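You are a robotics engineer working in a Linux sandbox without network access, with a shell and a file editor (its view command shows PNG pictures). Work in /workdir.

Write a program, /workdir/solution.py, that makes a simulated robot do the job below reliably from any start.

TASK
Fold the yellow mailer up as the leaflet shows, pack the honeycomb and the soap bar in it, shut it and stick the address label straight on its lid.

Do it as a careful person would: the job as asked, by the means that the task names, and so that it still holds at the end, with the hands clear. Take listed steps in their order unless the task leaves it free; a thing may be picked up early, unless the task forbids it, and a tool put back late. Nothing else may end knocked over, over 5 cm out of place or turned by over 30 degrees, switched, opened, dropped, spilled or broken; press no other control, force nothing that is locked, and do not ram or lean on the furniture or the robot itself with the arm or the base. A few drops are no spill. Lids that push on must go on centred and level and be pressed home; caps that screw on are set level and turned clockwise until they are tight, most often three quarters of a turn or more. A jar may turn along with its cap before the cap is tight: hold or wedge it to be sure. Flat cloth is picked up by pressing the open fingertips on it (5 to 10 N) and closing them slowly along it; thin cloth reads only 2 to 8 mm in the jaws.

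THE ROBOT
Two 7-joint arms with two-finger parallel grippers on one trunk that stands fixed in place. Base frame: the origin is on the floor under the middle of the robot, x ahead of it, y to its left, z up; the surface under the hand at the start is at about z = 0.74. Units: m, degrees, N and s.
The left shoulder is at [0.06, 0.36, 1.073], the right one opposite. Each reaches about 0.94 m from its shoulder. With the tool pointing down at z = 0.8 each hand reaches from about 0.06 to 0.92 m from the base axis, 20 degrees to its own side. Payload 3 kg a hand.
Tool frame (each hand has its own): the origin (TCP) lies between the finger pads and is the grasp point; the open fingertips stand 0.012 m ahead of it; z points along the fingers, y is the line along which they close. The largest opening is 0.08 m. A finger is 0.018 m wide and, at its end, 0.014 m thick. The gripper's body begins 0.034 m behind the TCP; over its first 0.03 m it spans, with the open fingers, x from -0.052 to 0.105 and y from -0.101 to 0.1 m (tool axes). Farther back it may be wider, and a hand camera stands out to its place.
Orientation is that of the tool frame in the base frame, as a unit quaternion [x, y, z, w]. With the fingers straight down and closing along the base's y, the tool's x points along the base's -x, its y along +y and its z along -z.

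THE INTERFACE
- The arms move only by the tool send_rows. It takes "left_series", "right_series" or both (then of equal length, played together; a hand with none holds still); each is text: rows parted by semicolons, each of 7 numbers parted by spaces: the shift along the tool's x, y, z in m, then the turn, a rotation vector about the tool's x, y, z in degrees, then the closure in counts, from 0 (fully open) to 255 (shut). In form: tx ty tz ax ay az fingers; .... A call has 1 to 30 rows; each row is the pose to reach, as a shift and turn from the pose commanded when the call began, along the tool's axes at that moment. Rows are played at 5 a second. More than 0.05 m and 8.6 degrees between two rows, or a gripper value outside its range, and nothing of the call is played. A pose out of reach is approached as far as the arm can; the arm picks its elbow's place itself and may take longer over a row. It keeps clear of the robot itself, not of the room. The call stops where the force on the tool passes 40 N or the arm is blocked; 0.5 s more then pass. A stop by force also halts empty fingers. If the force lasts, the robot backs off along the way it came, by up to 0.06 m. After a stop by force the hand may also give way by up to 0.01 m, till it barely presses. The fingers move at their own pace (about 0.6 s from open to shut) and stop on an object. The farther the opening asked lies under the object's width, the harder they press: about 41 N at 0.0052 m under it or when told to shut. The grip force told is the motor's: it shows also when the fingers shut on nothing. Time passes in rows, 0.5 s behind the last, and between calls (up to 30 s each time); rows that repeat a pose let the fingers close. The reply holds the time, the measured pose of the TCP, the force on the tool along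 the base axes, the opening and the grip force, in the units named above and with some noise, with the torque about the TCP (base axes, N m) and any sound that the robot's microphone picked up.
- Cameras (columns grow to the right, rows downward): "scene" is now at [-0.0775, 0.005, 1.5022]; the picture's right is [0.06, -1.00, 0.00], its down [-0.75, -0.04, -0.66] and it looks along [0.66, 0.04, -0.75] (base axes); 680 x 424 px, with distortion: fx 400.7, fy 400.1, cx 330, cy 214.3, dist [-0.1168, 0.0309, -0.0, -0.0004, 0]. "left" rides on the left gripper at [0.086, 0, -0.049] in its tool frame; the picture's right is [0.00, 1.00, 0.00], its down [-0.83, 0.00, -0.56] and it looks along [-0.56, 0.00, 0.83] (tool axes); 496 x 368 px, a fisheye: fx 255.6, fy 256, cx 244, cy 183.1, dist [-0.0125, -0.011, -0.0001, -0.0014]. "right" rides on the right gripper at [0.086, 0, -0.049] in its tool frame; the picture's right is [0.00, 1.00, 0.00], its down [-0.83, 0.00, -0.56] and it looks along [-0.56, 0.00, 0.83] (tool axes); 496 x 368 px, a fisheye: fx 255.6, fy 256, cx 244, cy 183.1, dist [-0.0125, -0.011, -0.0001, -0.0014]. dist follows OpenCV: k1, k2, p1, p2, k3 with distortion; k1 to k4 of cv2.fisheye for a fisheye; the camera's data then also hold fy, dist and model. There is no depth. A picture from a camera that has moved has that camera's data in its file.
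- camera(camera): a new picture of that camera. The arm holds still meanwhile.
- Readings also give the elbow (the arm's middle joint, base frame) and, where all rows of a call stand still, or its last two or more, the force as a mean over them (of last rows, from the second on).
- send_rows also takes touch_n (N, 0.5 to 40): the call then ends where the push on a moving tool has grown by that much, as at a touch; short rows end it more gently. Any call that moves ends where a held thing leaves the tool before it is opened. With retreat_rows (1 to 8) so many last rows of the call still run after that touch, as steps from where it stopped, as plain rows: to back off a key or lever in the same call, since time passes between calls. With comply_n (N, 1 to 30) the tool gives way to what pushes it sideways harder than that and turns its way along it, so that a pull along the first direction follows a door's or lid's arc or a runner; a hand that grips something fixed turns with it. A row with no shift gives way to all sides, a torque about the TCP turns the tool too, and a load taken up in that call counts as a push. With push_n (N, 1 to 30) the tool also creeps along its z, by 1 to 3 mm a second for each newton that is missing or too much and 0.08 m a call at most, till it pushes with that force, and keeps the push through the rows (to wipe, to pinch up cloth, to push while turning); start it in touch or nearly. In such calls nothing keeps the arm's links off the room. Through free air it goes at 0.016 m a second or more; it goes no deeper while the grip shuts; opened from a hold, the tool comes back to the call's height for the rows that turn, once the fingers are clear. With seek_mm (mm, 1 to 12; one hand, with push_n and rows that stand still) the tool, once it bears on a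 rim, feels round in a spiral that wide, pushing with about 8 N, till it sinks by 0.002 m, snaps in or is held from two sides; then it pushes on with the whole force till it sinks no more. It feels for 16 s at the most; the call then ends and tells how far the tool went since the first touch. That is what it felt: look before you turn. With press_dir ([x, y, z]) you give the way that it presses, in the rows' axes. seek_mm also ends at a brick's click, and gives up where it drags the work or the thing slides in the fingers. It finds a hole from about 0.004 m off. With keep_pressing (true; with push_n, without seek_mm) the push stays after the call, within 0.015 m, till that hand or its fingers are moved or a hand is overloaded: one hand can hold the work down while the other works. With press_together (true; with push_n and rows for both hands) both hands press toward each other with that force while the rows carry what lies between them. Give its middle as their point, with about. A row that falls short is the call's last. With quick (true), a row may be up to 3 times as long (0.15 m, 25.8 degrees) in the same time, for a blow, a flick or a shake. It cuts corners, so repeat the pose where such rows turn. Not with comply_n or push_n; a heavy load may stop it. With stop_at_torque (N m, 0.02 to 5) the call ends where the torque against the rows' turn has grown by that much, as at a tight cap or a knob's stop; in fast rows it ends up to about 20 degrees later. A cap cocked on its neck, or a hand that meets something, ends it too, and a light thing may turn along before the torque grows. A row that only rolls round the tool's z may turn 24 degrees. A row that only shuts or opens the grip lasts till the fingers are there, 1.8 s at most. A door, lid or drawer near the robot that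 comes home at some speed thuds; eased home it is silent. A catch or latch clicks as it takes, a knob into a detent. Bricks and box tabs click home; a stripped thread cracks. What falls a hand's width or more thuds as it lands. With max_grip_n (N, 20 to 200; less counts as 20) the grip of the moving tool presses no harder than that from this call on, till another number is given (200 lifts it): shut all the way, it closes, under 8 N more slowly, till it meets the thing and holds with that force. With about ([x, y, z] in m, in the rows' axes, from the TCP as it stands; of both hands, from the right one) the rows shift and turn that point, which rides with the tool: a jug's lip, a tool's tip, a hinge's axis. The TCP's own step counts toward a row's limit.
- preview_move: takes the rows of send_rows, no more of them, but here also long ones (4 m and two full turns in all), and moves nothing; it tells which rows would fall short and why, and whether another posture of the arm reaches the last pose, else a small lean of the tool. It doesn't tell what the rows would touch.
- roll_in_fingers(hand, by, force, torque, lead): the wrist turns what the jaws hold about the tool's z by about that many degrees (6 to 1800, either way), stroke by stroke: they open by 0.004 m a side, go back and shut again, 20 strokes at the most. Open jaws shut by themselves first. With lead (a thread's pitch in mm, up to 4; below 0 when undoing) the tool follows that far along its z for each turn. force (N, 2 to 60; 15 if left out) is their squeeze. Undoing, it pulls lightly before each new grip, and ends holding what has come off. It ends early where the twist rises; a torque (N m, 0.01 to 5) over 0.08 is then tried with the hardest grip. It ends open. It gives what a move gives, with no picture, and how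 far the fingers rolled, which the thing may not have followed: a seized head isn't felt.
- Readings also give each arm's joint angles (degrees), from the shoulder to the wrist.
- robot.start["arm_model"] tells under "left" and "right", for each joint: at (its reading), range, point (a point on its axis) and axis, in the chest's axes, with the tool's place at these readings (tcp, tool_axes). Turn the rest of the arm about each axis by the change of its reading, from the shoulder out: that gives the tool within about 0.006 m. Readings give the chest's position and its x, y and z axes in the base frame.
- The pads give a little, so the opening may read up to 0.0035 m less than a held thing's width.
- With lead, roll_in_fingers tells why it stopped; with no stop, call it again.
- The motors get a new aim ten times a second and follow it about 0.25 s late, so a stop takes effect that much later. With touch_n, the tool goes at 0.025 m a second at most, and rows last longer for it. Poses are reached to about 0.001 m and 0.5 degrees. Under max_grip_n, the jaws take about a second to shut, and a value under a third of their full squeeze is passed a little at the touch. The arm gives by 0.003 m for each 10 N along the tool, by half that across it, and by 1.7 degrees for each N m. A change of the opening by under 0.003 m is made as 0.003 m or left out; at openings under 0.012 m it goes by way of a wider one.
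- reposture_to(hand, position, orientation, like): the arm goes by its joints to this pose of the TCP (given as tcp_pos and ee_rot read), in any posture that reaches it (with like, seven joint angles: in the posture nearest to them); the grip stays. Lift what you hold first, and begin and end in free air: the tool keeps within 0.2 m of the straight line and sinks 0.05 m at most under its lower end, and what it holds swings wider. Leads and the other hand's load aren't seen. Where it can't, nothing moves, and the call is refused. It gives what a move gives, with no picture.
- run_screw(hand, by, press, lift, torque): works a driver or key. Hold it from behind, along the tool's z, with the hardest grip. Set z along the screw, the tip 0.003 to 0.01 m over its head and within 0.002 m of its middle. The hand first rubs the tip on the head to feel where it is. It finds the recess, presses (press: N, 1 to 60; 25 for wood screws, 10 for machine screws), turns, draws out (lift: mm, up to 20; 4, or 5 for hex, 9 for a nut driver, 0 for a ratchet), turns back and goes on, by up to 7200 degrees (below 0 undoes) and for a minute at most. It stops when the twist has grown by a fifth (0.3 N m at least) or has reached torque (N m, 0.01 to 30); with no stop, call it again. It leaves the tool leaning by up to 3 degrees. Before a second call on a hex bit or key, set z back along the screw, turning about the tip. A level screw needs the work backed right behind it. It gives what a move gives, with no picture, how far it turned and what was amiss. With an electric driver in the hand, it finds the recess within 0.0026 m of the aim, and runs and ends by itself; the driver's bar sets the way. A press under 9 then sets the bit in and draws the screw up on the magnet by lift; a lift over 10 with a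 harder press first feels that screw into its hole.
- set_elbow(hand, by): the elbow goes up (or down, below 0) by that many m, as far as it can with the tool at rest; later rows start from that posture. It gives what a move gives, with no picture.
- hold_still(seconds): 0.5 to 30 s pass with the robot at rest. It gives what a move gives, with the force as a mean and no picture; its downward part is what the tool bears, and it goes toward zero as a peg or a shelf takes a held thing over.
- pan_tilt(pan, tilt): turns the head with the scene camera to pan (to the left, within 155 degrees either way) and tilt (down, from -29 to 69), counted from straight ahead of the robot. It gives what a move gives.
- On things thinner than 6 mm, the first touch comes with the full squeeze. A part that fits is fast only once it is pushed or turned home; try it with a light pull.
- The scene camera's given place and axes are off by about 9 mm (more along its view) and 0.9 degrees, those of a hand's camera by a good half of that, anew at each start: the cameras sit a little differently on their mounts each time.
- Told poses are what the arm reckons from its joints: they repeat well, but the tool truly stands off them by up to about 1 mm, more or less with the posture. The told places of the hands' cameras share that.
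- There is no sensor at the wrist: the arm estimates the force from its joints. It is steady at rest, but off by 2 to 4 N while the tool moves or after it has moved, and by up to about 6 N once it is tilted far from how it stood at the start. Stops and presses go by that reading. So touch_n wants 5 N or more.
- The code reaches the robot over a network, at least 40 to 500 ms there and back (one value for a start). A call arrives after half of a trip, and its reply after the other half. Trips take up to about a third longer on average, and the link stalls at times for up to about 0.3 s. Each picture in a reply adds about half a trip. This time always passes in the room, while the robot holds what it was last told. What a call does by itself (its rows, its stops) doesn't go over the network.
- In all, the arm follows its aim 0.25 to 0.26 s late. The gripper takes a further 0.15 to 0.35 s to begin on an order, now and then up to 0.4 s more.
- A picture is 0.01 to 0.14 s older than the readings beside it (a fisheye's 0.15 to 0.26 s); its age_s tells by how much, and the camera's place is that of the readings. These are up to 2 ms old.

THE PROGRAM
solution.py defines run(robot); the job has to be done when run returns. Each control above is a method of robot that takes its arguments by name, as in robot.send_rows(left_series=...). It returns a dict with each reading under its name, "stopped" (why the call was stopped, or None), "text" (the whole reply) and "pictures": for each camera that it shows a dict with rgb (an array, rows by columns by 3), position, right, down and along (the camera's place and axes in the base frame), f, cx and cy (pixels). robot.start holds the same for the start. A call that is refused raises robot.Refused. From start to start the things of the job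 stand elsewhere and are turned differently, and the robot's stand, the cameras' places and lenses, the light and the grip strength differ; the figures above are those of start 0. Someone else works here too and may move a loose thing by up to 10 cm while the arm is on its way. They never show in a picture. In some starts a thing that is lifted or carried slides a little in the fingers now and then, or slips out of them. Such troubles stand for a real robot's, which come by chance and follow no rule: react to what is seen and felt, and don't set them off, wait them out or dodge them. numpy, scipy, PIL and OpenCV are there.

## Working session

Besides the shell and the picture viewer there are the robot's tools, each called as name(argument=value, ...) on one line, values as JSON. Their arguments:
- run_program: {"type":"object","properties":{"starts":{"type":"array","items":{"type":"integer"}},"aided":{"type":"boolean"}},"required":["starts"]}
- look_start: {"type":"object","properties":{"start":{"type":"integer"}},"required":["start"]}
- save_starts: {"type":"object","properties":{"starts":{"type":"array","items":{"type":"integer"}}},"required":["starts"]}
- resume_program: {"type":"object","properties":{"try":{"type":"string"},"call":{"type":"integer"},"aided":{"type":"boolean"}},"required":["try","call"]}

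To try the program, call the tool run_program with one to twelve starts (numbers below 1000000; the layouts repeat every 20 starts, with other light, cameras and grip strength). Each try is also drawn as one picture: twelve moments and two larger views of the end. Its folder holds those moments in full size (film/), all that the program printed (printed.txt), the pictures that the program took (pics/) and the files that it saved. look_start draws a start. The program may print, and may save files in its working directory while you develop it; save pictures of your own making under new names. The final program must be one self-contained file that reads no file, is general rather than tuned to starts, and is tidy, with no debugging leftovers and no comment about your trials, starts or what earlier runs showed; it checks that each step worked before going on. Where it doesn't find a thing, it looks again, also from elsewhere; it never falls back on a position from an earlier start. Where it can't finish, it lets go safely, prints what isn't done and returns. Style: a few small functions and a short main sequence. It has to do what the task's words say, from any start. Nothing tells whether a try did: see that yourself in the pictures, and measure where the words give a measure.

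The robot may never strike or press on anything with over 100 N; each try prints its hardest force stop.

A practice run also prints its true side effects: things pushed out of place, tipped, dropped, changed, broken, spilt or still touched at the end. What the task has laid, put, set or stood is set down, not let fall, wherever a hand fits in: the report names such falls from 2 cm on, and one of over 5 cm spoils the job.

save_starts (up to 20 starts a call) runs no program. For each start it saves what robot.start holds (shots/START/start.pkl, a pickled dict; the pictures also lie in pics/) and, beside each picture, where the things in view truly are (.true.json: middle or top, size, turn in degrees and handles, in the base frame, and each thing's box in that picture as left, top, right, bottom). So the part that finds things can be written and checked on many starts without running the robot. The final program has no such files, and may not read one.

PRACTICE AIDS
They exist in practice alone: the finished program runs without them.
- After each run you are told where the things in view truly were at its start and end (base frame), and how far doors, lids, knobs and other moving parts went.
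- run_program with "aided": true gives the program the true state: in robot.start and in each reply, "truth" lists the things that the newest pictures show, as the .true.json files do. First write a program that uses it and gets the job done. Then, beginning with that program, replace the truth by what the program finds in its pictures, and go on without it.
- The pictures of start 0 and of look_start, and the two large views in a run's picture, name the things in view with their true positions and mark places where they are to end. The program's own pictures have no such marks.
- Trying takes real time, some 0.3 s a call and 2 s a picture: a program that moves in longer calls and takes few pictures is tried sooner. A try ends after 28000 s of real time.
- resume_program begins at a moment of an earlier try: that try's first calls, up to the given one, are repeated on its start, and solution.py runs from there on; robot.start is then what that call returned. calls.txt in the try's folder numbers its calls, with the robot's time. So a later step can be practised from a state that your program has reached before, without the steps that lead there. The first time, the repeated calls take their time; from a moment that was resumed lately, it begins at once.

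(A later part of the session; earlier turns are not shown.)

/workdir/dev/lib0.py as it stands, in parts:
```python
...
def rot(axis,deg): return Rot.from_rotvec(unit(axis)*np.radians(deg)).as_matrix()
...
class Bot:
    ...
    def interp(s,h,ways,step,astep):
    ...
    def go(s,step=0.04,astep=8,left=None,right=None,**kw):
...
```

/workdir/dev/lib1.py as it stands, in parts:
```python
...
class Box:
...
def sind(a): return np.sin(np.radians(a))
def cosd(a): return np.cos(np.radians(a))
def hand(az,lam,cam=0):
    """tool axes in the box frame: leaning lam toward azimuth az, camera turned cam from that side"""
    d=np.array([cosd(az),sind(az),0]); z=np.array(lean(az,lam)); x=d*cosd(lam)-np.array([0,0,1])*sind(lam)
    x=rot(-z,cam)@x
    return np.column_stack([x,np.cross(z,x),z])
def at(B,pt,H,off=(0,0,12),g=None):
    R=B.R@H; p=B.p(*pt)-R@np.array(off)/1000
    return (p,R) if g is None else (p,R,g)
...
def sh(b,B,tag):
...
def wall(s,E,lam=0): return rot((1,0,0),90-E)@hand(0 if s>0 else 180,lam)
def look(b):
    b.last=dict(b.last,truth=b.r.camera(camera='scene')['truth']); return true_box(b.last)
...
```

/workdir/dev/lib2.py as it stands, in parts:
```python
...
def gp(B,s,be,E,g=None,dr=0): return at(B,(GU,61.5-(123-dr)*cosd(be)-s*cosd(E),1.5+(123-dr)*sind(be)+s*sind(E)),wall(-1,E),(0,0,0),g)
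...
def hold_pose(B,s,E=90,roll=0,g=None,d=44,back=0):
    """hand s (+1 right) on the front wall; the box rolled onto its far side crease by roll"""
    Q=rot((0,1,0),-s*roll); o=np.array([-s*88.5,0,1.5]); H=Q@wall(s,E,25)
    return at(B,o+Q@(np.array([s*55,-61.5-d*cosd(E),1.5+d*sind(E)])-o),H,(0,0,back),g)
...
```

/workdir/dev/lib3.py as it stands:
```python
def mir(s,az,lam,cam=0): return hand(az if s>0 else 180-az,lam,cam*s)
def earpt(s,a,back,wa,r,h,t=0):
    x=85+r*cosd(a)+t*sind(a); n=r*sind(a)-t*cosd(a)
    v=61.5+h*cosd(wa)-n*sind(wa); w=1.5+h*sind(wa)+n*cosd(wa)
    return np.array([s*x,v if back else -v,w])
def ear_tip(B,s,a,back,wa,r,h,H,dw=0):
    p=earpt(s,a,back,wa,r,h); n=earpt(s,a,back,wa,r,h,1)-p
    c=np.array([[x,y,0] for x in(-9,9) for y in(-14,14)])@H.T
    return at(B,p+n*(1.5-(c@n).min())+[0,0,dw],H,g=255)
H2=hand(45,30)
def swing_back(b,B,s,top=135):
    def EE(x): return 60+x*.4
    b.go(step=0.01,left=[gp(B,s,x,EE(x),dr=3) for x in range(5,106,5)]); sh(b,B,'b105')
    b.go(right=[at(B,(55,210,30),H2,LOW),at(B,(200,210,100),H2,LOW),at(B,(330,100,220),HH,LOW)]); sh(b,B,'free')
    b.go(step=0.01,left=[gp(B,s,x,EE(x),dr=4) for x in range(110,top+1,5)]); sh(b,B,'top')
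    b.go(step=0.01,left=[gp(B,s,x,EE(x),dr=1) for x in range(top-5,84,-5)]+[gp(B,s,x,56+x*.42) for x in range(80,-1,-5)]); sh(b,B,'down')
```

resume_program(try="031_start0", call=45, aided=true)

```text
start 0: the program ran to its end; ended at 105 s after 17 calls; force stops 0; side effects: hp box front is still touched; picture: runs/033_start0/film.png
truly, at the start (base frame, m): yellow mailer middle [0.515, 0.03, 0.741], turned -97.0 degrees; honeycomb middle [0.651, 0.3, 0.75], turned 115.0 degrees; yellow mailer inside top [0.519, 0.029, 0.743], turned -97.0 degrees; soap bar middle [0.652, 0.439, 0.749], turned 99.0 degrees; address label middle [0.5, -0.268, 0.815], turned -104.0 degrees; yellow mailer left inner wall middle [0.539, 0.218, 0.741], turned to 0.0 degrees (shut 90.0, open 0.0); yellow mailer left wall top middle [0.535, 0.184, 0.741], turned to 0.0 degrees (shut 90.0, open 0.0); yellow mailer left outer wall middle [0.53, 0.149, 0.741], turned to 0.0 degrees (shut 90.0, open 0.0); yellow mailer right front ear middle [0.409, -0.069, 0.741], turned to -0.0 degrees (shut 90.0, open 0.0); yellow mailer left front ear middle [0.438, 0.153, 0.741], turned to -0.0 degrees (shut 90.0, open 0.0); yellow mailer right outer wall middle [0.499, -0.089, 0.741], turned to 0.0 degrees (shut 90.0, open 0.0); yellow mailer front wall middle [0.423, 0.042, 0.741], turned to 0.0 degrees (shut 90.0, open 0.0); yellow mailer left back ear middle [0.62, 0.13, 0.741], turned to 0.0 degrees (shut 90.0, open 0.0); yellow mailer right wall top middle [0.494, -0.124, 0.741], turned to 0.0 degrees (shut 90.0, open 0.0); yellow mailer right inner wall middle [0.49, -0.158, 0.741], turned to 0.0 degrees (shut 90.0, open 0.0); yellow mailer right back ear middle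 [0.591, -0.093, 0.741], turned to 0.0 degrees (shut 90.0, open 0.0)
truly, at the end (base frame, m): yellow mailer middle [0.47, 0.059, 0.742], turned -90.0 degrees; honeycomb middle [0.651, 0.3, 0.75], turned 115.0 degrees; yellow mailer inside top [0.474, 0.059, 0.743], turned -90.0 degrees; soap bar middle [0.652, 0.439, 0.749], turned 99.0 degrees; address label middle [0.5, -0.268, 0.815], turned -104.0 degrees; yellow mailer left front ear middle [0.395, 0.171, 0.769], turned to -0.0 degrees (shut 90.0, open 0.0); yellow mailer front wall middle [0.396, 0.058, 0.77], turned to 65.2 degrees (shut 90.0, open 0.0); yellow mailer left outer wall middle [0.469, 0.179, 0.742], turned to 0.1 degrees (shut 90.0, open 0.0); yellow mailer left wall top middle [0.469, 0.214, 0.742], turned to -0.1 degrees (shut 90.0, open 0.0); yellow mailer left inner wall middle [0.469, 0.248, 0.742], turned to -0.0 degrees (shut 90.0, open 0.0); yellow mailer left back ear middle [0.549, 0.172, 0.766], turned to 0.1 degrees (shut 90.0, open 0.0); yellow mailer right front ear middle [0.397, -0.054, 0.769], turned to -0.0 degrees (shut 90.0, open 0.0); yellow mailer back wall middle [0.55, 0.059, 0.767], turned to 53.6 degrees (shut 90.0, open 0.0); label feeder middle [0.532, -0.276, 0.777], turned -104.0 degrees; yellow mailer right outer wall middle [0.471, -0.061, 0.742], turned to 0.1 degrees (shut 90.0, open 0.0); yellow mailer left lid wing middle [0.605, 0.16, 0.841], turned to 0.3 degrees (shut 90.0, open 0.0)
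truly, parts that move: yellow mailer left inner wall turns from 90 (shut) to 0 (open) degrees: 0 at the start, 0 to 0 on the way, -0 at the end; yellow mailer left wall top turns from 90 (shut) to 0 (open) degrees: 0 at the start, -0.1 to 0 on the way, -0.1 at the end; yellow mailer left outer wall turns from 90 (shut) to 0 (open) degrees: 0 at the start, -0.1 to 0.8 on the way, 0.1 at the end; yellow mailer right front ear turns from 90 (shut) to 0 (open) degrees: -0 at the start, -0 to -0 on the way, -0 at the end; yellow mailer left front ear turns from 90 (shut) to 0 (open) degrees: -0 at the start, -0 to -0 on the way, -0 at the end; yellow mailer right outer wall turns from 90 (shut) to 0 (open) degrees: 0 at the start, 0 to 0.5 on the way, 0.1 at the end; yellow mailer front wall turns from 90 (shut) to 0 (open) degrees: 0 at the start, -20.6 to 124 on the way, 65.2 at the end; yellow mailer left back ear turns from 90 (shut) to 0 (open) degrees: 0 at the start, -0.1 to 0.2 on the way, 0.1 at the end
hold    l e[0,0,0] F[0,2,2] r e[0,1,6] F[8,-12,27] F=58 B=1 Lo=1 tuck=1 | [0.471, 0.059, 0.742] y-90 t1
b105    l e[-1,0,3] F[-5,-2,8] r e[0,1,6] F[6,-8,26] F=-1 B=104 Lo=1 Ro=0 tuck=1 | [0.548, 0.059, 0.801] y-90 t104
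free    l e[0,2,2] F[-2,0,7] r e[0,1,-7] F[2,-1,0] F=-2 B=104 | [0.549, 0.059, 0.801] y-90 t105
top     l e[0,1,2] F[0,-2,8] r e[1,1,-6] F[1,-1,-1] F=-21 B=135 lid=0 tuck=1 | [0.574, 0.059, 0.785] y-90 t136
down    l e[1,0,0] F[-1,-1,4] r e[1,1,-6] F[2,0,-1] F=54 B=55 | [0.47, 0.058, 0.742] y-89 t1
F125    l e[0,0,0] F[0,-2,5] r e[1,1,-6] F[2,0,0] F=124 B=53 | [0.472, 0.059, 0.742] y-90 t0
      q [-31, 62, 60, 119, -38, 67, -34]
F65     l e[0,0,0] F[-1,2,3] r e[1,1,-6] F[2,1,1] F=65 B=54 | [0.47, 0.059, 0.742] y-90 t0
      q [-18, 33, 51, 146, -110, 36, 40]
open    l e[0,0,0] F[0,1,3] r e[1,1,-7] F[2,1,1] F=62 B=54 | [0.47, 0.059, 0.741] y-90 t0
      q [-18, 33, 51, 146, -110, 36, 39]
slid    l e[1,0,0] F[0,-1,0] r e[1,1,-7] F[2,0,1] F=62 B=54 | [0.47, 0.059, 0.741] y-90 t0
      q [-41, 44, 56, 147, -154, 22, 57]
shut    l e[0,0,0] F[1,0,2] r e[1,1,-7] F[2,-1,1] F=65 B=54 | [0.47, 0.059, 0.742] y-90 t0
      q [-41, 44, 56, 147, -154, 22, 57]
end     l e[0,0,0] F[1,0,2] r e[1,1,-7] F[2,-1,1] F=65 B=54 | [0.47, 0.059, 0.742] y-90 t0
      q [-41, 44, 56, 147, -154, 22, 57]
```

```bash
cd /workdir && cat runs/033_start0/calls.txt | tail -19 | cut -c1-60; cat > dev/e18.py <<'E'
def run(robot):
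    b=Bot(robot); b.grip['left']=255
    B=Box(0.47,0.06,-90); s=35.6
    EE=lambda x:60+x*.4
    b.go(left=[gp(B,s,135,EE(135),dr=4)]); 
    b.last=robot.hold_still(seconds=20); sh(b,B,'dwell')
    for a,z in ((130,95),(90,70),(65,50),(45,30),(25,0)):
        b.go(step=0.01,left=[gp(B,s,x,56+x*.42,dr=1) for x in range(a,z-1,-5)]); sh(b,B,'down%d'%z)
    b.last=robot.hold_still(seconds=10); sh(b,B,'dwell')
    b.go(left=[gp(B,s,0,x) for x in range(60,126,5)]); sh(b,B,'F125')
    b.last=robot.hold_still(seconds=20); sh(b,B,'dwell')
    b.go(left=[gp(B,s,0,x) for x in range(120,74,-5)]); sh(b,B,'F75')
    b.go(left=[gp(B,s,0,70,150)]*4); sh(b,B,'open')
E
cat dev/lib0.py dev/lib1.py dev/lib2.py dev/lib3.py dev/e18.py > solution.py
```

```text
44 58.5 s send_rows
45 60.1 s send_rows
46 62.4 s send_rows
47 63.8 s send_rows
48 68.5 s send_rows
49 73.1 s send_rows
50 74.2 s send_rows
51 77.3 s send_rows
52 80.3 s send_rows
53 85.0 s send_rows
54 89.6 s send_rows
55 93.1 s send_rows
56 96.5 s send_rows
57 99.6 s send_rows
58 101.2 s send_rows
59 102.7 s send_rows
60 104.4 s send_rows
61 104.5 s camera
62 104.8 s camera
```

resume_program(try="033_start0", call=52, aided=true)

```text
start 0: the program ran to its end; ended at 155 s after 12 calls; force stops 0; side effects: none; picture: runs/034_start0/film.png
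truly, at the start (base frame, m): yellow mailer middle [0.515, 0.03, 0.741], turned -97.0 degrees; honeycomb middle [0.651, 0.3, 0.75], turned 115.0 degrees; yellow mailer inside top [0.519, 0.029, 0.743], turned -97.0 degrees; soap bar middle [0.652, 0.439, 0.749], turned 99.0 degrees; address label middle [0.5, -0.268, 0.815], turned -104.0 degrees; yellow mailer left inner wall middle [0.539, 0.218, 0.741], turned to 0.0 degrees (shut 90.0, open 0.0); yellow mailer left wall top middle [0.535, 0.184, 0.741], turned to 0.0 degrees (shut 90.0, open 0.0); yellow mailer left outer wall middle [0.53, 0.149, 0.741], turned to 0.0 degrees (shut 90.0, open 0.0); yellow mailer right front ear middle [0.409, -0.069, 0.741], turned to -0.0 degrees (shut 90.0, open 0.0); yellow mailer left front ear middle [0.438, 0.153, 0.741], turned to -0.0 degrees (shut 90.0, open 0.0); yellow mailer right outer wall middle [0.499, -0.089, 0.741], turned to 0.0 degrees (shut 90.0, open 0.0); yellow mailer front wall middle [0.423, 0.042, 0.741], turned to 0.0 degrees (shut 90.0, open 0.0); yellow mailer left back ear middle [0.62, 0.13, 0.741], turned to 0.0 degrees (shut 90.0, open 0.0); yellow mailer right wall top middle [0.494, -0.124, 0.741], turned to 0.0 degrees (shut 90.0, open 0.0); yellow mailer right inner wall middle [0.49, -0.158, 0.741], turned to 0.0 degrees (shut 90.0, open 0.0); yellow mailer right back ear middle [0.591, -0.093, 0.741], turned to 0.0 degrees (shut 90.0, open 0.0)
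truly, at the end (base frame, m): yellow mailer middle [0.47, 0.058, 0.741], turned -89.0 degrees; honeycomb middle [0.651, 0.3, 0.75], turned 115.0 degrees; yellow mailer inside top [0.474, 0.058, 0.743], turned -89.0 degrees; soap bar middle [0.652, 0.439, 0.749], turned 99.0 degrees; address label middle [0.5, -0.268, 0.815], turned -104.0 degrees; yellow mailer front wall middle [0.4, 0.057, 0.771], turned to 73.2 degrees (shut 90.0, open 0.0); yellow mailer left front ear middle [0.399, 0.17, 0.77], turned to -0.0 degrees (shut 90.0, open 0.0); yellow mailer left outer wall middle [0.469, 0.178, 0.742], turned to 0.3 degrees (shut 90.0, open 0.0); yellow mailer right front ear middle [0.401, -0.055, 0.77], turned to -0.0 degrees (shut 90.0, open 0.0); yellow mailer left wall top middle [0.468, 0.213, 0.742], turned to -0.1 degrees (shut 90.0, open 0.0); yellow mailer back wall middle [0.548, 0.059, 0.768], turned to 57.7 degrees (shut 90.0, open 0.0); yellow mailer right outer wall middle [0.471, -0.062, 0.742], turned to 0.0 degrees (shut 90.0, open 0.0); yellow mailer left back ear middle [0.547, 0.171, 0.767], turned to 0.0 degrees (shut 90.0, open 0.0); yellow mailer left inner wall middle [0.468, 0.247, 0.742], turned to -0.0 degrees (shut 90.0, open 0.0); label feeder middle [0.532, -0.276, 0.777], turned -104.0 degrees; yellow mailer right wall top middle [0.472, -0.097, 0.742], turned to -0.0 degrees (shut 90.0, open 0.0)
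truly, parts that move: yellow mailer left inner wall turns from 90 (shut) to 0 (open) degrees: 0 at the start, 0 to 0 on the way, -0 at the end; yellow mailer left wall top turns from 90 (shut) to 0 (open) degrees: 0 at the start, -0.1 to 0 on the way, -0.1 at the end; yellow mailer left outer wall turns from 90 (shut) to 0 (open) degrees: 0 at the start, -0.6 to 0.8 on the way, 0.3 at the end; yellow mailer right front ear turns from 90 (shut) to 0 (open) degrees: -0 at the start, -0 to -0 on the way, -0 at the end; yellow mailer left front ear turns from 90 (shut) to 0 (open) degrees: -0 at the start, -0 to -0 on the way, -0 at the end; yellow mailer right outer wall turns from 90 (shut) to 0 (open) degrees: 0 at the start, -0.4 to 0.5 on the way, 0 at the end; yellow mailer front wall turns from 90 (shut) to 0 (open) degrees: 0 at the start, -21.6 to 124.7 on the way, 73.2 at the end; yellow mailer left back ear turns from 90 (shut) to 0 (open) degrees: 0 at the start, -0.1 to 0.2 on the way, 0 at the end
dwell   l e[0,0,1] F[-1,0,9] r e[0,0,0] F[1,-1,-1] F=-22 B=136 Lo=-1 tuck=1 | [0.573, 0.058, 0.785] y-90 t136
down95  l e[1,-1,-1] F[0,3,9] r e[0,0,0] F[2,-1,0] F=-2 B=98 Lo=-1 | [0.533, 0.058, 0.802] y-90 t98
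down70  l e[1,-2,2] F[-6,-2,16] r e[0,0,0] F[2,-1,0] F=12 B=73 | [0.506, 0.058, 0.801] y-90 t73
down50  l e[1,-1,-3] F[0,-2,6] r e[0,0,0] F[2,0,0] F=28 B=65 | [0.494, 0.058, 0.788] y-89 t48
down30  l e[1,-1,-3] F[-1,3,6] r e[0,0,0] F[2,0,0] F=39 B=65 | [0.48, 0.058, 0.771] y-89 t29
down0   l e[1,-1,-2] F[1,1,11] r e[0,0,0] F[2,0,0] F=54 B=65 | [0.471, 0.058, 0.741] y-89 t0
dwell   l e[1,-1,-2] F[1,1,12] r e[0,0,0] F[2,0,0] F=54 B=65 | [0.471, 0.058, 0.741] y-89 t0
F125    l e[1,-1,-1] F[0,-5,12] r e[0,0,0] F[1,-1,0] F=125 B=49 | [0.47, 0.058, 0.741] y-90 t0
dwell   l e[1,-1,-1] F[0,-5,12] r e[0,0,0] F[1,0,0] F=125 B=49 | [0.47, 0.058, 0.741] y-90 t0
F75     l e[1,-1,-1] F[2,1,11] r e[0,0,0] F[1,0,1] F=74 B=58 | [0.47, 0.058, 0.742] y-89 t0
open    l e[1,-1,-4] F[-1,-1,2] r e[0,0,0] F[1,0,1] F=73 B=58 | [0.47, 0.058, 0.741] y-89 t0
```

```bash
cd /workdir && cat > dev/e18.py <<'E'
def run(robot):
    b=Bot(robot); b.grip['left']=255
    B=Box(0.47,0.06,-90); s=35.6
    EE=lambda x:60+x*.4
    b.go(left=[gp(B,s,135,EE(135),dr=4)]); 
    for T in (0,1,1,2,4):
        for _ in range(T): b.last=robot.hold_still(seconds=30)
        b.go(step=0.02,left=[gp(B,s,x,EE(x),dr=2) for x in range(130,34,-5)]); sh(b,B,'T%d'%T)
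        if T<4: b.go(step=0.02,left=[gp(B,s,x,EE(x),dr=3) for x in range(40,136,5)]); sh(b,B,'top')
    for _ in range(2): b.last=robot.hold_still(seconds=30); sh(b,B,'wait')
E
cat dev/lib0.py dev/lib1.py dev/lib2.py dev/lib3.py dev/e18.py > solution.py
```

```text
(no output)
```

resume_program(try="033_start0", call=52, aided=true)

```text
start 0: the program ran to its end; ended at 430 s after 20 calls; force stops 0; side effects: hp box front is still touched; picture: runs/035_start0/film.png
truly, at the start (base frame, m): yellow mailer middle [0.515, 0.03, 0.741], turned -97.0 degrees; honeycomb middle [0.651, 0.3, 0.75], turned 115.0 degrees; yellow mailer inside top [0.519, 0.029, 0.743], turned -97.0 degrees; soap bar middle [0.652, 0.439, 0.749], turned 99.0 degrees; address label middle [0.5, -0.268, 0.815], turned -104.0 degrees; yellow mailer left inner wall middle [0.539, 0.218, 0.741], turned to 0.0 degrees (shut 90.0, open 0.0); yellow mailer left wall top middle [0.535, 0.184, 0.741], turned to 0.0 degrees (shut 90.0, open 0.0); yellow mailer left outer wall middle [0.53, 0.149, 0.741], turned to 0.0 degrees (shut 90.0, open 0.0); yellow mailer right front ear middle [0.409, -0.069, 0.741], turned to -0.0 degrees (shut 90.0, open 0.0); yellow mailer left front ear middle [0.438, 0.153, 0.741], turned to -0.0 degrees (shut 90.0, open 0.0); yellow mailer right outer wall middle [0.499, -0.089, 0.741], turned to 0.0 degrees (shut 90.0, open 0.0); yellow mailer front wall middle [0.423, 0.042, 0.741], turned to 0.0 degrees (shut 90.0, open 0.0); yellow mailer left back ear middle [0.62, 0.13, 0.741], turned to 0.0 degrees (shut 90.0, open 0.0); yellow mailer right wall top middle [0.494, -0.124, 0.741], turned to 0.0 degrees (shut 90.0, open 0.0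); yellow mailer right inner wall middle [0.49, -0.158, 0.741], turned to 0.0 degrees (shut 90.0, open 0.0); yellow mailer right back ear middle [0.591, -0.093, 0.741], turned to 0.0 degrees (shut 90.0, open 0.0)
truly, at the end (base frame, m): yellow mailer middle [0.483, 0.057, 0.776], turned -89.0 degrees; honeycomb middle [0.651, 0.3, 0.75], turned 115.0 degrees; yellow mailer inside top [0.488, 0.057, 0.775], turned -89.0 degrees; soap bar middle [0.652, 0.439, 0.749], turned 99.0 degrees; address label middle [0.5, -0.268, 0.815], turned -104.0 degrees; yellow mailer front wall middle [0.423, 0.056, 0.84], turned to 39.5 degrees (shut 90.0, open 0.0); yellow mailer left front ear middle [0.422, 0.169, 0.839], turned to -0.0 degrees (shut 90.0, open 0.0); yellow mailer left outer wall middle [0.482, 0.177, 0.776], turned to 0.3 degrees (shut 90.0, open 0.0); yellow mailer right front ear middle [0.425, -0.056, 0.839], turned to -0.0 degrees (shut 90.0, open 0.0); yellow mailer left wall top middle [0.481, 0.212, 0.776], turned to -0.1 degrees (shut 90.0, open 0.0); yellow mailer back wall middle [0.562, 0.058, 0.759], turned to 65.3 degrees (shut 90.0, open 0.0); yellow mailer right outer wall middle [0.485, -0.063, 0.776], turned to 0.1 degrees (shut 90.0, open 0.0); yellow mailer left back ear middle [0.559, 0.171, 0.758], turned to 0.0 degrees (shut 90.0, open 0.0); yellow mailer left inner wall middle [0.481, 0.246, 0.776], turned to -0.0 degrees (shut 90.0, open 0.0); label feeder middle [0.532, -0.276, 0.777], turned -104.0 degrees; yellow mailer right wall top middle [0.486, -0.098, 0.776], turned to -0.0 degrees (shut 90.0, open 0.0)
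truly, parts that move: yellow mailer left inner wall turns from 90 (shut) to 0 (open) degrees: 0 at the start, 0 to 0 on the way, -0 at the end; yellow mailer left wall top turns from 90 (shut) to 0 (open) degrees: 0 at the start, -0.1 to 0 on the way, -0.1 at the end; yellow mailer left outer wall turns from 90 (shut) to 0 (open) degrees: 0 at the start, -0.9 to 0.3 on the way, 0.3 at the end; yellow mailer right front ear turns from 90 (shut) to 0 (open) degrees: -0 at the start, -0 to -0 on the way, -0 at the end; yellow mailer left front ear turns from 90 (shut) to 0 (open) degrees: -0 at the start, -0 to -0 on the way, -0 at the end; yellow mailer right outer wall turns from 90 (shut) to 0 (open) degrees: 0 at the start, 0 to 0.2 on the way, 0.1 at the end; yellow mailer front wall turns from 90 (shut) to 0 (open) degrees: 0 at the start, -22.5 to 39.8 on the way, 39.5 at the end; yellow mailer left back ear turns from 90 (shut) to 0 (open) degrees: 0 at the start, -0.2 to 0.1 on the way, 0 at the end
T0      l e[1,-1,-3] F[0,-1,4] r e[0,0,0] F[1,0,0] F=40 B=57 | [0.484, 0.058, 0.775] y-89 t33
top     l e[0,-1,-1] F[1,-2,8] r e[0,0,0] F[2,0,0] F=-22 B=136 Lo=-1 lid=2 tuck=1 | [0.57, 0.058, 0.785] y-90 t138
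T1      l e[1,-1,-3] F[0,0,6] r e[0,0,0] F[1,0,0] F=40 B=65 | [0.484, 0.058, 0.776] y-89 t33
top     l e[0,-1,-1] F[-1,-2,7] r e[0,0,0] F[1,0,0] F=-22 B=136 Lo=-1 lid=1 tuck=1 | [0.57, 0.058, 0.784] y-90 t137
T1      l e[1,-1,-3] F[0,1,3] r e[0,0,0] F[1,-1,1] F=39 B=65 | [0.484, 0.058, 0.776] y-89 t34
top     l e[0,-1,-1] F[-1,-2,7] r e[0,0,0] F[1,-2,1] F=-22 B=136 Lo=-1 lid=1 tuck=1 | [0.571, 0.058, 0.784] y-90 t137
T2      l e[1,-1,-3] F[-1,-1,6] r e[0,0,0] F[0,0,1] F=39 B=65 | [0.484, 0.057, 0.776] y-89 t33
top     l e[0,-1,-1] F[0,-3,6] r e[0,0,0] F[1,-1,1] F=-22 B=136 Lo=-0 lid=1 tuck=1 | [0.571, 0.057, 0.785] y-90 t137
T4      l e[1,-1,-3] F[1,0,4] r e[0,0,0] F[0,-2,0] F=39 B=65 | [0.483, 0.057, 0.776] y-89 t33
wait    l e[1,-1,-3] F[0,0,4] r e[0,0,0] F[1,-2,0] F=40 B=65 | [0.483, 0.057, 0.776] y-89 t33
wait    l e[1,-1,-3] F[0,0,4] r e[0,0,0] F[1,-2,0] F=40 B=65 | [0.483, 0.057, 0.776] y-89 t33
```

```bash
cd /workdir; cat >> dev/lib3.py <<'E'
def still(b,t): b.last=b.r.hold_still(seconds=t)
def front_ear(b,B,s,wa,top=115):
    h='right' if s>0 else 'left'; H=mir(s,-20,28,0)
    def e(a,dw=0,r=42): return ear_tip(B,s,a,False,wa,r,42,H,dw)
    b.go(**{h:[at(B,(s*200,-110,140),H,g=255),at(B,(s*175,-110,40),H),e(-15)]})
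    b.go(step=0.01,**{h:[e(a) for a in range(-5,top+1,10)]}); still(b,4); sh(b,B,'fe')
    b.go(step=0.015,**{h:[e(a) for a in range(top-10,40,-10)]+[e(40,90)]}); sh(b,B,'fe off')
def back_ear(b,B,s,wa,top=115):
    h='right' if s>0 else 'left'
    def e(a,dw=0,r=48): return ear_tip(B,s,a,True,wa,r,38,mir(s,-38,np.interp(a,[0,110],[37,28]),-35),dw)
    p,R,g=e(-12); d=B.R@np.array([s*0.04,0,0])
    b.go(**{h:[(p+d+[0,0,0.08],R),(p+d,R)]}); b.go(step=0.01,**{h:[(p,R)]}); sh(b,B,'be in')
    b.go(step=0.01,**{h:[e(a,0,np.interp(a,[0,60],[48,42])) for a in range(-5,56,10)]}); sh(b,B,'be55')
    b.go(step=0.01,**{h:[e(a,0,42) for a in range(65,top+1,10)]}); still(b,4); sh(b,B,'be')
    b.go(step=0.015,**{h:[e(a,0,42) for a in range(top-10,40,-10)]+[(e(45,0,42)[0]+d*.5+[0,0,0.09],R)]}); sh(b,B,'be off')
E
cat > dev/e19.py <<'E'
def run(robot):
    b=Bot(robot); b.grip['left']=255
    B=Box(0.47,0.06,-90); s=35.6
    EE=lambda x:60+x*.4
    b.go(left=[gp(B,s,135,EE(135),dr=4)]); still(b,8)
    b.go(step=0.02,left=[gp(B,s,x,EE(x),dr=2) for x in range(130,-1,-5)]); sh(b,B,'down')
    b.go(left=[gp(B,s,0,112)]); still(b,4); sh(b,B,'F112')
    b.go(left=[gp(B,s,0,63)]); b.go(left=[gp(B,s,0,63,190)]*4); sh(b,B,'open')
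    b.go(step=0.01,left=[hold_pose(B,-1,63,0,190)]); sh(b,B,'slid')
    b.go(left=[hold_pose(B,-1,63,0,255)]*3); sh(b,B,'shut')
    b.last=dict(b.last,truth=b.r.camera(camera='right')['truth'])
    front_ear(b,B,1,63)
    back_ear(b,B,1,66)
    look(b); sh(b,B,'end')
E
cat dev/lib0.py dev/lib1.py dev/lib2.py dev/lib3.py dev/e19.py > solution.py
```

```text
(no output)
```

resume_program(try="033_start0", call=52, aided=true)

```text
start 0: the program ran to its end; ended at 145 s after 23 calls; force stops 1, the hardest at 152 N; side effects: hp box front is still touched; picture: runs/036_start0/film.png
truly, at the start (base frame, m): yellow mailer middle [0.515, 0.03, 0.741], turned -97.0 degrees; honeycomb middle [0.651, 0.3, 0.75], turned 115.0 degrees; yellow mailer inside top [0.519, 0.029, 0.743], turned -97.0 degrees; soap bar middle [0.652, 0.439, 0.749], turned 99.0 degrees; address label middle [0.5, -0.268, 0.815], turned -104.0 degrees; yellow mailer left inner wall middle [0.539, 0.218, 0.741], turned to 0.0 degrees (shut 90.0, open 0.0); yellow mailer left wall top middle [0.535, 0.184, 0.741], turned to 0.0 degrees (shut 90.0, open 0.0); yellow mailer left outer wall middle [0.53, 0.149, 0.741], turned to 0.0 degrees (shut 90.0, open 0.0); yellow mailer right front ear middle [0.409, -0.069, 0.741], turned to -0.0 degrees (shut 90.0, open 0.0); yellow mailer left front ear middle [0.438, 0.153, 0.741], turned to -0.0 degrees (shut 90.0, open 0.0); yellow mailer right outer wall middle [0.499, -0.089, 0.741], turned to 0.0 degrees (shut 90.0, open 0.0); yellow mailer front wall middle [0.423, 0.042, 0.741], turned to 0.0 degrees (shut 90.0, open 0.0); yellow mailer left back ear middle [0.62, 0.13, 0.741], turned to 0.0 degrees (shut 90.0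, open 0.0); yellow mailer right wall top middle [0.494, -0.124, 0.741], turned to 0.0 degrees (shut 90.0, open 0.0); yellow mailer right inner wall middle [0.49, -0.158, 0.741], turned to 0.0 degrees (shut 90.0, open 0.0); yellow mailer right back ear middle [0.591, -0.093, 0.741], turned to 0.0 degrees (shut 90.0, open 0.0)
truly, at the end (base frame, m): yellow mailer middle [0.468, 0.06, 0.742], turned -89.0 degrees; honeycomb middle [0.651, 0.3, 0.75], turned 115.0 degrees; yellow mailer inside top [0.472, 0.06, 0.744], turned -89.0 degrees; soap bar middle [0.652, 0.439, 0.749], turned 99.0 degrees; address label middle [0.498, -0.271, 0.815], turned -104.0 degrees; yellow mailer left front ear middle [0.391, 0.171, 0.77], turned to 0.1 degrees (shut 90.0, open 0.0); yellow mailer front wall middle [0.393, 0.058, 0.77], turned to 62.8 degrees (shut 90.0, open 0.0); yellow mailer right lid wing middle [0.562, -0.033, 0.863], turned to 44.1 degrees (shut 90.0, open 0.0); yellow mailer left outer wall middle [0.466, 0.18, 0.743], turned to 0.6 degrees (shut 90.0, open 0.0); yellow mailer right back ear middle [0.52, -0.037, 0.778], turned to 61.9 degrees (shut 90.0, open 0.0); yellow mailer left wall top middle [0.465, 0.215, 0.744], turned to 0.3 degrees (shut 90.0, open 0.0); yellow mailer right wall top middle [0.472, -0.095, 0.742], turned to 0.0 degrees (shut 90.0, open 0.0); yellow mailer right inner wall middle [0.472, -0.129, 0.742], turned to 0.0 degrees (shut 90.0, open 0.0); yellow mailer right front ear middle [0.417, -0.038, 0.78], turned to 64.8 degrees (shut 90.0, open 0.0); yellow mailer right outer wall middle [0.471, -0.06, 0.742], turned to 0.5 degrees (shut 90.0, open 0.0); yellow mailer left inner wall middle [0.465, 0.249, 0.745], turned to 0.2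 degrees (shut 90.0, open 0.0)
truly, parts that move: yellow mailer left inner wall turns from 90 (shut) to 0 (open) degrees: 0 at the start, 0 to 0.2 on the way, 0.2 at the end; yellow mailer left wall top turns from 90 (shut) to 0 (open) degrees: 0 at the start, -0.1 to 0.3 on the way, 0.3 at the end; yellow mailer left outer wall turns from 90 (shut) to 0 (open) degrees: 0 at the start, -0.6 to 2.2 on the way, 0.6 at the end; yellow mailer right front ear turns from 90 (shut) to 0 (open) degrees: -0 at the start, -0 to 114.5 on the way, 64.8 at the end; yellow mailer left front ear turns from 90 (shut) to 0 (open) degrees: -0 at the start, -0 to 0.1 on the way, 0.1 at the end; yellow mailer right outer wall turns from 90 (shut) to 0 (open) degrees: 0 at the start, -1 to 0.6 on the way, 0.5 at the end; yellow mailer front wall turns from 90 (shut) to 0 (open) degrees: 0 at the start, -21.6 to 112.2 on the way, 62.8 at the end; yellow mailer left back ear turns from 90 (shut) to 0 (open) degrees: 0 at the start, -0.1 to 0.1 on the way, 0.1 at the end
down    l e[1,-1,-2] F[0,1,9] r e[0,0,0] F[3,0,0] F=58 B=65 | [0.472, 0.059, 0.741] y-89 t0
F112    l e[1,-1,-1] F[-4,-3,12] r e[0,0,0] F[3,0,0] F=112 B=65 | [0.47, 0.058, 0.741] y-90 t0
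open    l e[2,-1,-1] F[-1,1,3] r e[0,0,0] F[3,0,0] F=62 B=65 | [0.469, 0.059, 0.741] y-89 t0
slid    l e[1,-1,-3] F[0,-2,0] r e[0,0,0] F[3,-1,0] F=62 B=65 | [0.469, 0.059, 0.741] y-89 t0
shut    l e[1,-1,-3] F[-1,-2,2] r e[0,0,0] F[2,-1,1] F=63 B=65 | [0.469, 0.058, 0.741] y-89 t0
fe      l e[1,0,0] F[-2,0,2] r e[1,1,0] F[2,-3,4] F=62 B=65 rfe=114 | [0.47, 0.06, 0.742] y-88 t0
fe off  l e[1,0,0] F[-2,0,2] r e[2,1,0] F[1,-1,1] F=63 B=65 rfe=65 | [0.469, 0.06, 0.742] y-89 t0
be in   l e[-3,-4,1] F[-10,-9,4] r e[8,6,9] F[19,11,15] F=64 B=55 rfe=65 rbe=-5 | [0.465, 0.063, 0.742] y-89 t0
be55    l e[0,0,0] F[-4,-2,2] r e[0,-2,1] F[5,0,-1] F=67 B=84 rfe=65 rbe=42 Ro=1 | [0.468, 0.06, 0.747] y-89 t4
be      l e[0,0,1] F[-4,-2,0] r e[1,-3,1] F[5,0,0] F=67 B=70 rfe=65 rbe=110 Lo=1 Ro=-1 rw=81 | [0.47, 0.062, 0.748] y-87 t5
be off  l e[0,-1,1] F[1,-3,0] r e[2,-1,1] F[2,-2,-1] F=63 rfe=65 rbe=62 Lo=1 Ro=0 rw=44 | [0.468, 0.06, 0.742] y-89 t0
end     l e[0,-1,1] F[1,-3,0] r e[2,-1,1] F[2,-2,-1] F=63 rfe=65 rbe=62 Lo=1 Ro=0 rw=44 | [0.468, 0.06, 0.742] y-89 t0
```

View /workdir/runs/036_start0/film.png

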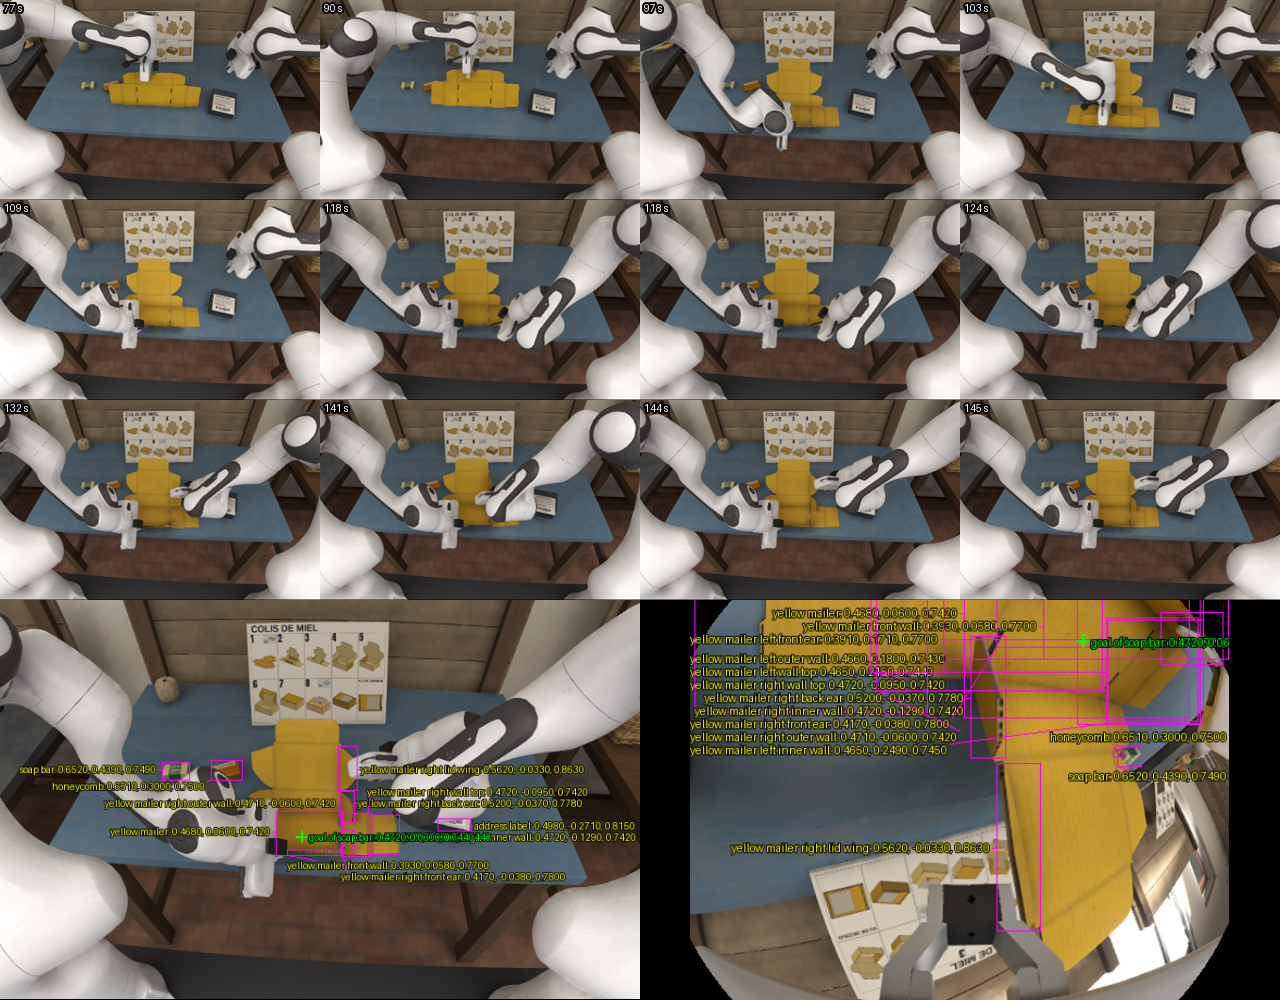

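```bash
cd /workdir && tail -24 runs/036_start0/calls.txt | cut -c1-200
```

```text
52 80.3 s send_rows
53 81.2 s send_rows
54 89.8 s hold_still
55 94.5 s send_rows
56 96.5 s send_rows
57 98.6 s send_rows
58 103.2 s hold_still
59 105.4 s send_rows
60 107.5 s send_rows
61 108.9 s send_rows
62 110.6 s send_rows
63 110.7 s camera
64 112.9 s send_rows
65 117.5 s send_rows
66 119.8 s send_rows
67 124.5 s hold_still
68 127.7 s send_rows
69 130.2 s send_rows
70 132.3 s send_rows
71 134.3 s send_rows
72 136.2 s send_rows
73 140.8 s hold_still
74 144.3 s send_rows
75 144.4 s camera
```

```bash
cd /workdir; cat >> dev/lib3.py <<'E'
import copy
def rolled(B,s,roll):
    """box frame after side s has been raised by roll about the other side's crease"""
    C=copy.copy(B); Q=rot((0,1,0),-s*roll); o=np.array([-s*.0885,0,0]); C.R=B.R@Q; C.o=B.o+B.R@(o-Q@o); return C
def peek(b,cam): b.last=dict(b.last,truth=b.r.camera(camera=cam)['truth'])
E
cat > dev/e20.py <<'E'
def run(robot):
    b=Bot(robot); b.grip['left']=255; b.grip['right']=255
    B=Box(0.47,0.06,-90); s=1
    def fl(th,roll,lam,out=0):
        C=rolled(B,s,roll); lb=lam+roll; e=np.array([88.5+(130+out)*cosd(th),(130+out)*sind(th)])
        k=max(lb,90-th); c=e-16*np.array([sind(k) if th>90-lb else sind(lb),cosd(k) if th>90-lb else cosd(lb)])
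        if th>90-lb: c=e-16*np.array([cosd(th),sind(th)])
        return at(C,(s*c[0],0,c[1]),mir(s,0,lb),(-9,0,12),255)
    def hp(roll,E=63): return hold_pose(rolled(B,s,roll),-s,E,0,255)
    p,R,_=fl(0,20,22,25)
    b.go(right=[at(B,(230,20,200),hand(0,22)),(p+[0,0,0.07],R)],left=[hp(0)])
    b.go(step=0.01,astep=2,left=[hp(20)]); peek(b,'scene'); sh(b,B,'rolled')
    b.go(step=0.01,right=[(p,R),fl(0,20,22)]); sh(b,B,'under')
    for a,z in ((0,20),(20,40),(40,60),(60,80),(80,100)):
        T=np.linspace(a,z,9)[1:]; ro=np.interp(T,[0,10,60],[20,20,0]); la=np.interp(T,[0,60,100],[22,25,15])
        b.go(left=[hp(r) for r in ro],right=[fl(t,r,l) for t,r,l in zip(T,ro,la)]); sh(b,B,'th%d'%z)
    peek(b,'left'); sh(b,B,'end')
E
cat dev/lib0.py dev/lib1.py dev/lib2.py dev/lib3.py dev/e20.py > solution.py
```

```text
(no output)
```

resume_program(try="036_start0", call=75, aided=true)

```text
start 0: the program ran to its end; ended at 165 s after 10 calls; force stops 1, the hardest at 152 N; side effects: hp box front is still touched; picture: runs/037_start0/film.png
truly, at the start (base frame, m): yellow mailer middle [0.515, 0.03, 0.741], turned -97.0 degrees; honeycomb middle [0.651, 0.3, 0.75], turned 115.0 degrees; yellow mailer inside top [0.519, 0.029, 0.743], turned -97.0 degrees; soap bar middle [0.652, 0.439, 0.749], turned 99.0 degrees; address label middle [0.5, -0.268, 0.815], turned -104.0 degrees; yellow mailer left inner wall middle [0.539, 0.218, 0.741], turned to 0.0 degrees (shut 90.0, open 0.0); yellow mailer left wall top middle [0.535, 0.184, 0.741], turned to 0.0 degrees (shut 90.0, open 0.0); yellow mailer left outer wall middle [0.53, 0.149, 0.741], turned to 0.0 degrees (shut 90.0, open 0.0); yellow mailer right front ear middle [0.409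, -0.069, 0.741], turned to -0.0 degrees (shut 90.0, open 0.0); yellow mailer left front ear middle [0.438, 0.153, 0.741], turned to -0.0 degrees (shut 90.0, open 0.0); yellow mailer right outer wall middle [0.499, -0.089, 0.741], turned to 0.0 degrees (shut 90.0, open 0.0); yellow mailer front wall middle [0.423, 0.042, 0.741], turned to 0.0 degrees (shut 90.0, open 0.0); yellow mailer left back ear middle [0.62, 0.13, 0.741], turned to 0.0 degrees (shut 90.0, open 0.0); yellow mailer right wall top middle [0.494, -0.124, 0.741], turned to 0.0 degrees (shut 90.0, open 0.0); yellow mailer right inner wall middle [0.49, -0.158, 0.741], turned to 0.0 degrees (shut 90.0, open 0.0); yellow mailer right back ear middle [0.591, -0.093, 0.741], turned to 0.0 degrees (shut 90.0, open 0.0)
truly, at the end (base frame, m): yellow mailer middle [0.473, 0.064, 0.745], turned -87.0 degrees; honeycomb middle [0.651, 0.3, 0.75], turned 115.0 degrees; yellow mailer inside top [0.477, 0.064, 0.746], turned -87.0 degrees; soap bar middle [0.652, 0.439, 0.749], turned 99.0 degrees; address label middle [0.498, -0.271, 0.815], turned -104.0 degrees; yellow mailer left front ear middle [0.392, 0.171, 0.775], turned to -0.0 degrees (shut 90.0, open 0.0); yellow mailer front wall middle [0.397, 0.059, 0.772], turned to 62.0 degrees (shut 90.0, open 0.0); yellow mailer right front ear middle [0.425, -0.037, 0.78], turned to 64.8 degrees (shut 90.0, open 0.0); yellow mailer right back ear middle [0.529, -0.032, 0.778], turned to 61.9 degrees (shut 90.0, open 0.0); yellow mailer right lid wing middle [0.575, -0.029, 0.861], turned to 43.5 degrees (shut 90.0, open 0.0); yellow mailer left outer wall middle [0.467, 0.184, 0.749], turned to 0.7 degrees (shut 90.0, open 0.0); yellow mailer right outer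 wall middle [0.479, -0.056, 0.741], turned to 2.0 degrees (shut 90.0, open 0.0); yellow mailer left wall top middle [0.465, 0.218, 0.751], turned to 1.3 degrees (shut 90.0, open 0.0); yellow mailer right wall top middle [0.481, -0.091, 0.742], turned to 0.0 degrees (shut 90.0, open 0.0); yellow mailer lid middle [0.584, 0.066, 0.857], turned to -0.9 degrees (shut 90.0, open 0.0); yellow mailer back wall middle [0.547, 0.067, 0.774], turned to 66.8 degrees (shut 90.0, open 0.0)
truly, parts that move: yellow mailer left inner wall turns from 90 (shut) to 0 (open) degrees: 0 at the start, 0 to 1.3 on the way, 1.3 at the end; yellow mailer left wall top turns from 90 (shut) to 0 (open) degrees: 0 at the start, -0.1 to 7.6 on the way, 1.3 at the end; yellow mailer left outer wall turns from 90 (shut) to 0 (open) degrees: 0 at the start, -0.6 to 2.2 on the way, 0.7 at the end; yellow mailer right front ear turns from 90 (shut) to 0 (open) degrees: -0 at the start, -0 to 114.5 on the way, 64.8 at the end; yellow mailer left front ear turns from 90 (shut) to 0 (open) degrees: -0 at the start, -0 to 0.1 on the way, -0 at the end; yellow mailer right outer wall turns from 90 (shut) to 0 (open) degrees: 0 at the start, -1 to 2 on the way, 2 at the end; yellow mailer front wall turns from 90 (shut) to 0 (open) degrees: 0 at the start, -21.6 to 112.2 on the way, 62 at the end; yellow mailer left back ear turns from 90 (shut) to 0 (open) degrees: 0 at the start, -0.1 to 0.2 on the way, 0.1 at the end
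rolled  l e[2,0,2] F[4,1,6] r e[-1,0,0] F[1,1,1] F=64 B=69 rfe=65 Lo=2 Lt=8 Li=1 Ro=1 | [0.471, 0.072, 0.767] y-87 t11
under   l e[1,0,2] F[3,1,7] r e[0,0,-1] F[2,-1,-1] F=64 rfe=65 rbe=62 Lo=2 Lt=8 Li=1 Ro=1 | [0.472, 0.072, 0.767] y-87 t10
th20    l e[1,0,0] F[-1,-1,2] r e[0,0,0] F[0,0,0] F=64 rfe=65 rbe=62 Lo=2 Lt=4 Li=1 Ro=1 | [0.472, 0.072, 0.759] y-86 t7
th40    l e[0,0,0] F[-2,-1,2] r e[-1,0,0] F[1,0,0] F=61 rfe=65 rbe=62 Lo=1 Lt=1 Li=1 Ro=1 rw=44 | [0.472, 0.071, 0.745] y-86 t3
th60    l e[0,0,2] F[-2,0,7] r e[-1,0,0] F[2,-1,2] F=62 rfe=65 rbe=62 Lo=1 Lt=1 Li=1 Ro=2 rw=44 | [0.473, 0.065, 0.745] y-87 t2
th80    l e[0,0,1] F[-2,0,6] r e[0,1,0] F[1,-2,2] F=62 rfe=65 rbe=62 Lo=1 Lt=1 Li=1 Ro=2 rw=44 | [0.473, 0.064, 0.744] y-87 t2
th100   l e[0,1,2] F[-1,0,4] r e[-1,0,0] F[2,-2,2] F=62 B=67 rfe=65 rbe=62 Lo=1 Lt=1 Ro=2 lid=-1 rw=44 | [0.473, 0.064, 0.745] y-87 t2
end     l e[0,1,2] F[-1,0,4] r e[-1,0,0] F[2,-2,2] F=62 B=67 rfe=65 rbe=62 Lo=1 Lt=1 Ro=2 lid=-1 rw=44 | [0.473, 0.064, 0.745] y-87 t2
```

```bash
cd /workdir; cat >> dev/lib3.py <<'E'
def fgrip(B,s,u,E,g=None,lam=25,d=42,up=0): return at(B,(u,-61.5-d*cosd(E),1.5+d*sind(E)+up),wall(s,E,lam),(0,0,0),g)
def mom(b,B,h): return np.round(B.R.T@np.array(b.last[h+'_moment']),2).tolist()
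E
cat > dev/e20.py <<'E'
def run(robot):
    b=Bot(robot); b.grip['left']=255; b.grip['right']=255
    B=look(b); s=1
    b.go(left=[hold_pose(B,-1,63,0,190)]*4,right=[at(B,(260,20,220),hand(0,25))]); B=look(b)
    b.go(step=0.01,left=[fgrip(B,-1,0,63,190)]); b.go(left=[fgrip(B,-1,0,63,255)]*3); sh(b,B,'regrip')
    B=Box(0.47,0.15,-90)
    b.go(step=0.01,left=[fgrip(B,-1,0,63,up=3)]); b.go(step=0.01,left=[fgrip(B,-1,0,63,up=35)]); peek(b,'scene'); sh(b,B,'up')
    def fl(th,up,lam,out=0,L=130):
        e=np.array([88.5+(L+out)*cosd(th),up+1.5+(L+out)*sind(th)]); k=min(90-lam,0)+max(90-lam,th)
        c=e-16*np.array([cosd(k),sind(k)])
        return at(B,(s*c[0],-20,c[1]),mir(s,0,lam),(-9,0,12),255)
    p,R,_=fl(0,35,25,15)
    b.go(right=[(p+[0,0,0.08],R),(p,R)])
    b.go(step=0.003,right=[fl(0,35,25,-1)]); sh(b,B,'touch')
    for a,z in ((0,8),(8,16),(16,30),(30,50),(50,70),(70,95)):
        T=np.linspace(a,z,7)[1:]; up=np.interp(T,[0,16],[35,0]); la=np.interp(T,[0,60,100],[25,25,15]); L=np.interp(T,[0,8,30,95],[129,127,126,122])
        b.go(left=[fgrip(B,-1,0,63,up=r-1) for r in up],right=[fl(t,r,l,0,x) for t,r,l,x in zip(T,up,la,L)]); sh(b,B,'th%d'%z); print('   M',mom(b,B,'left'))
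    peek(b,'left'); sh(b,B,'end')
E
cat dev/lib0.py dev/lib1.py dev/lib2.py dev/lib3.py dev/e20.py > solution.py
```

```text
(no output)
```

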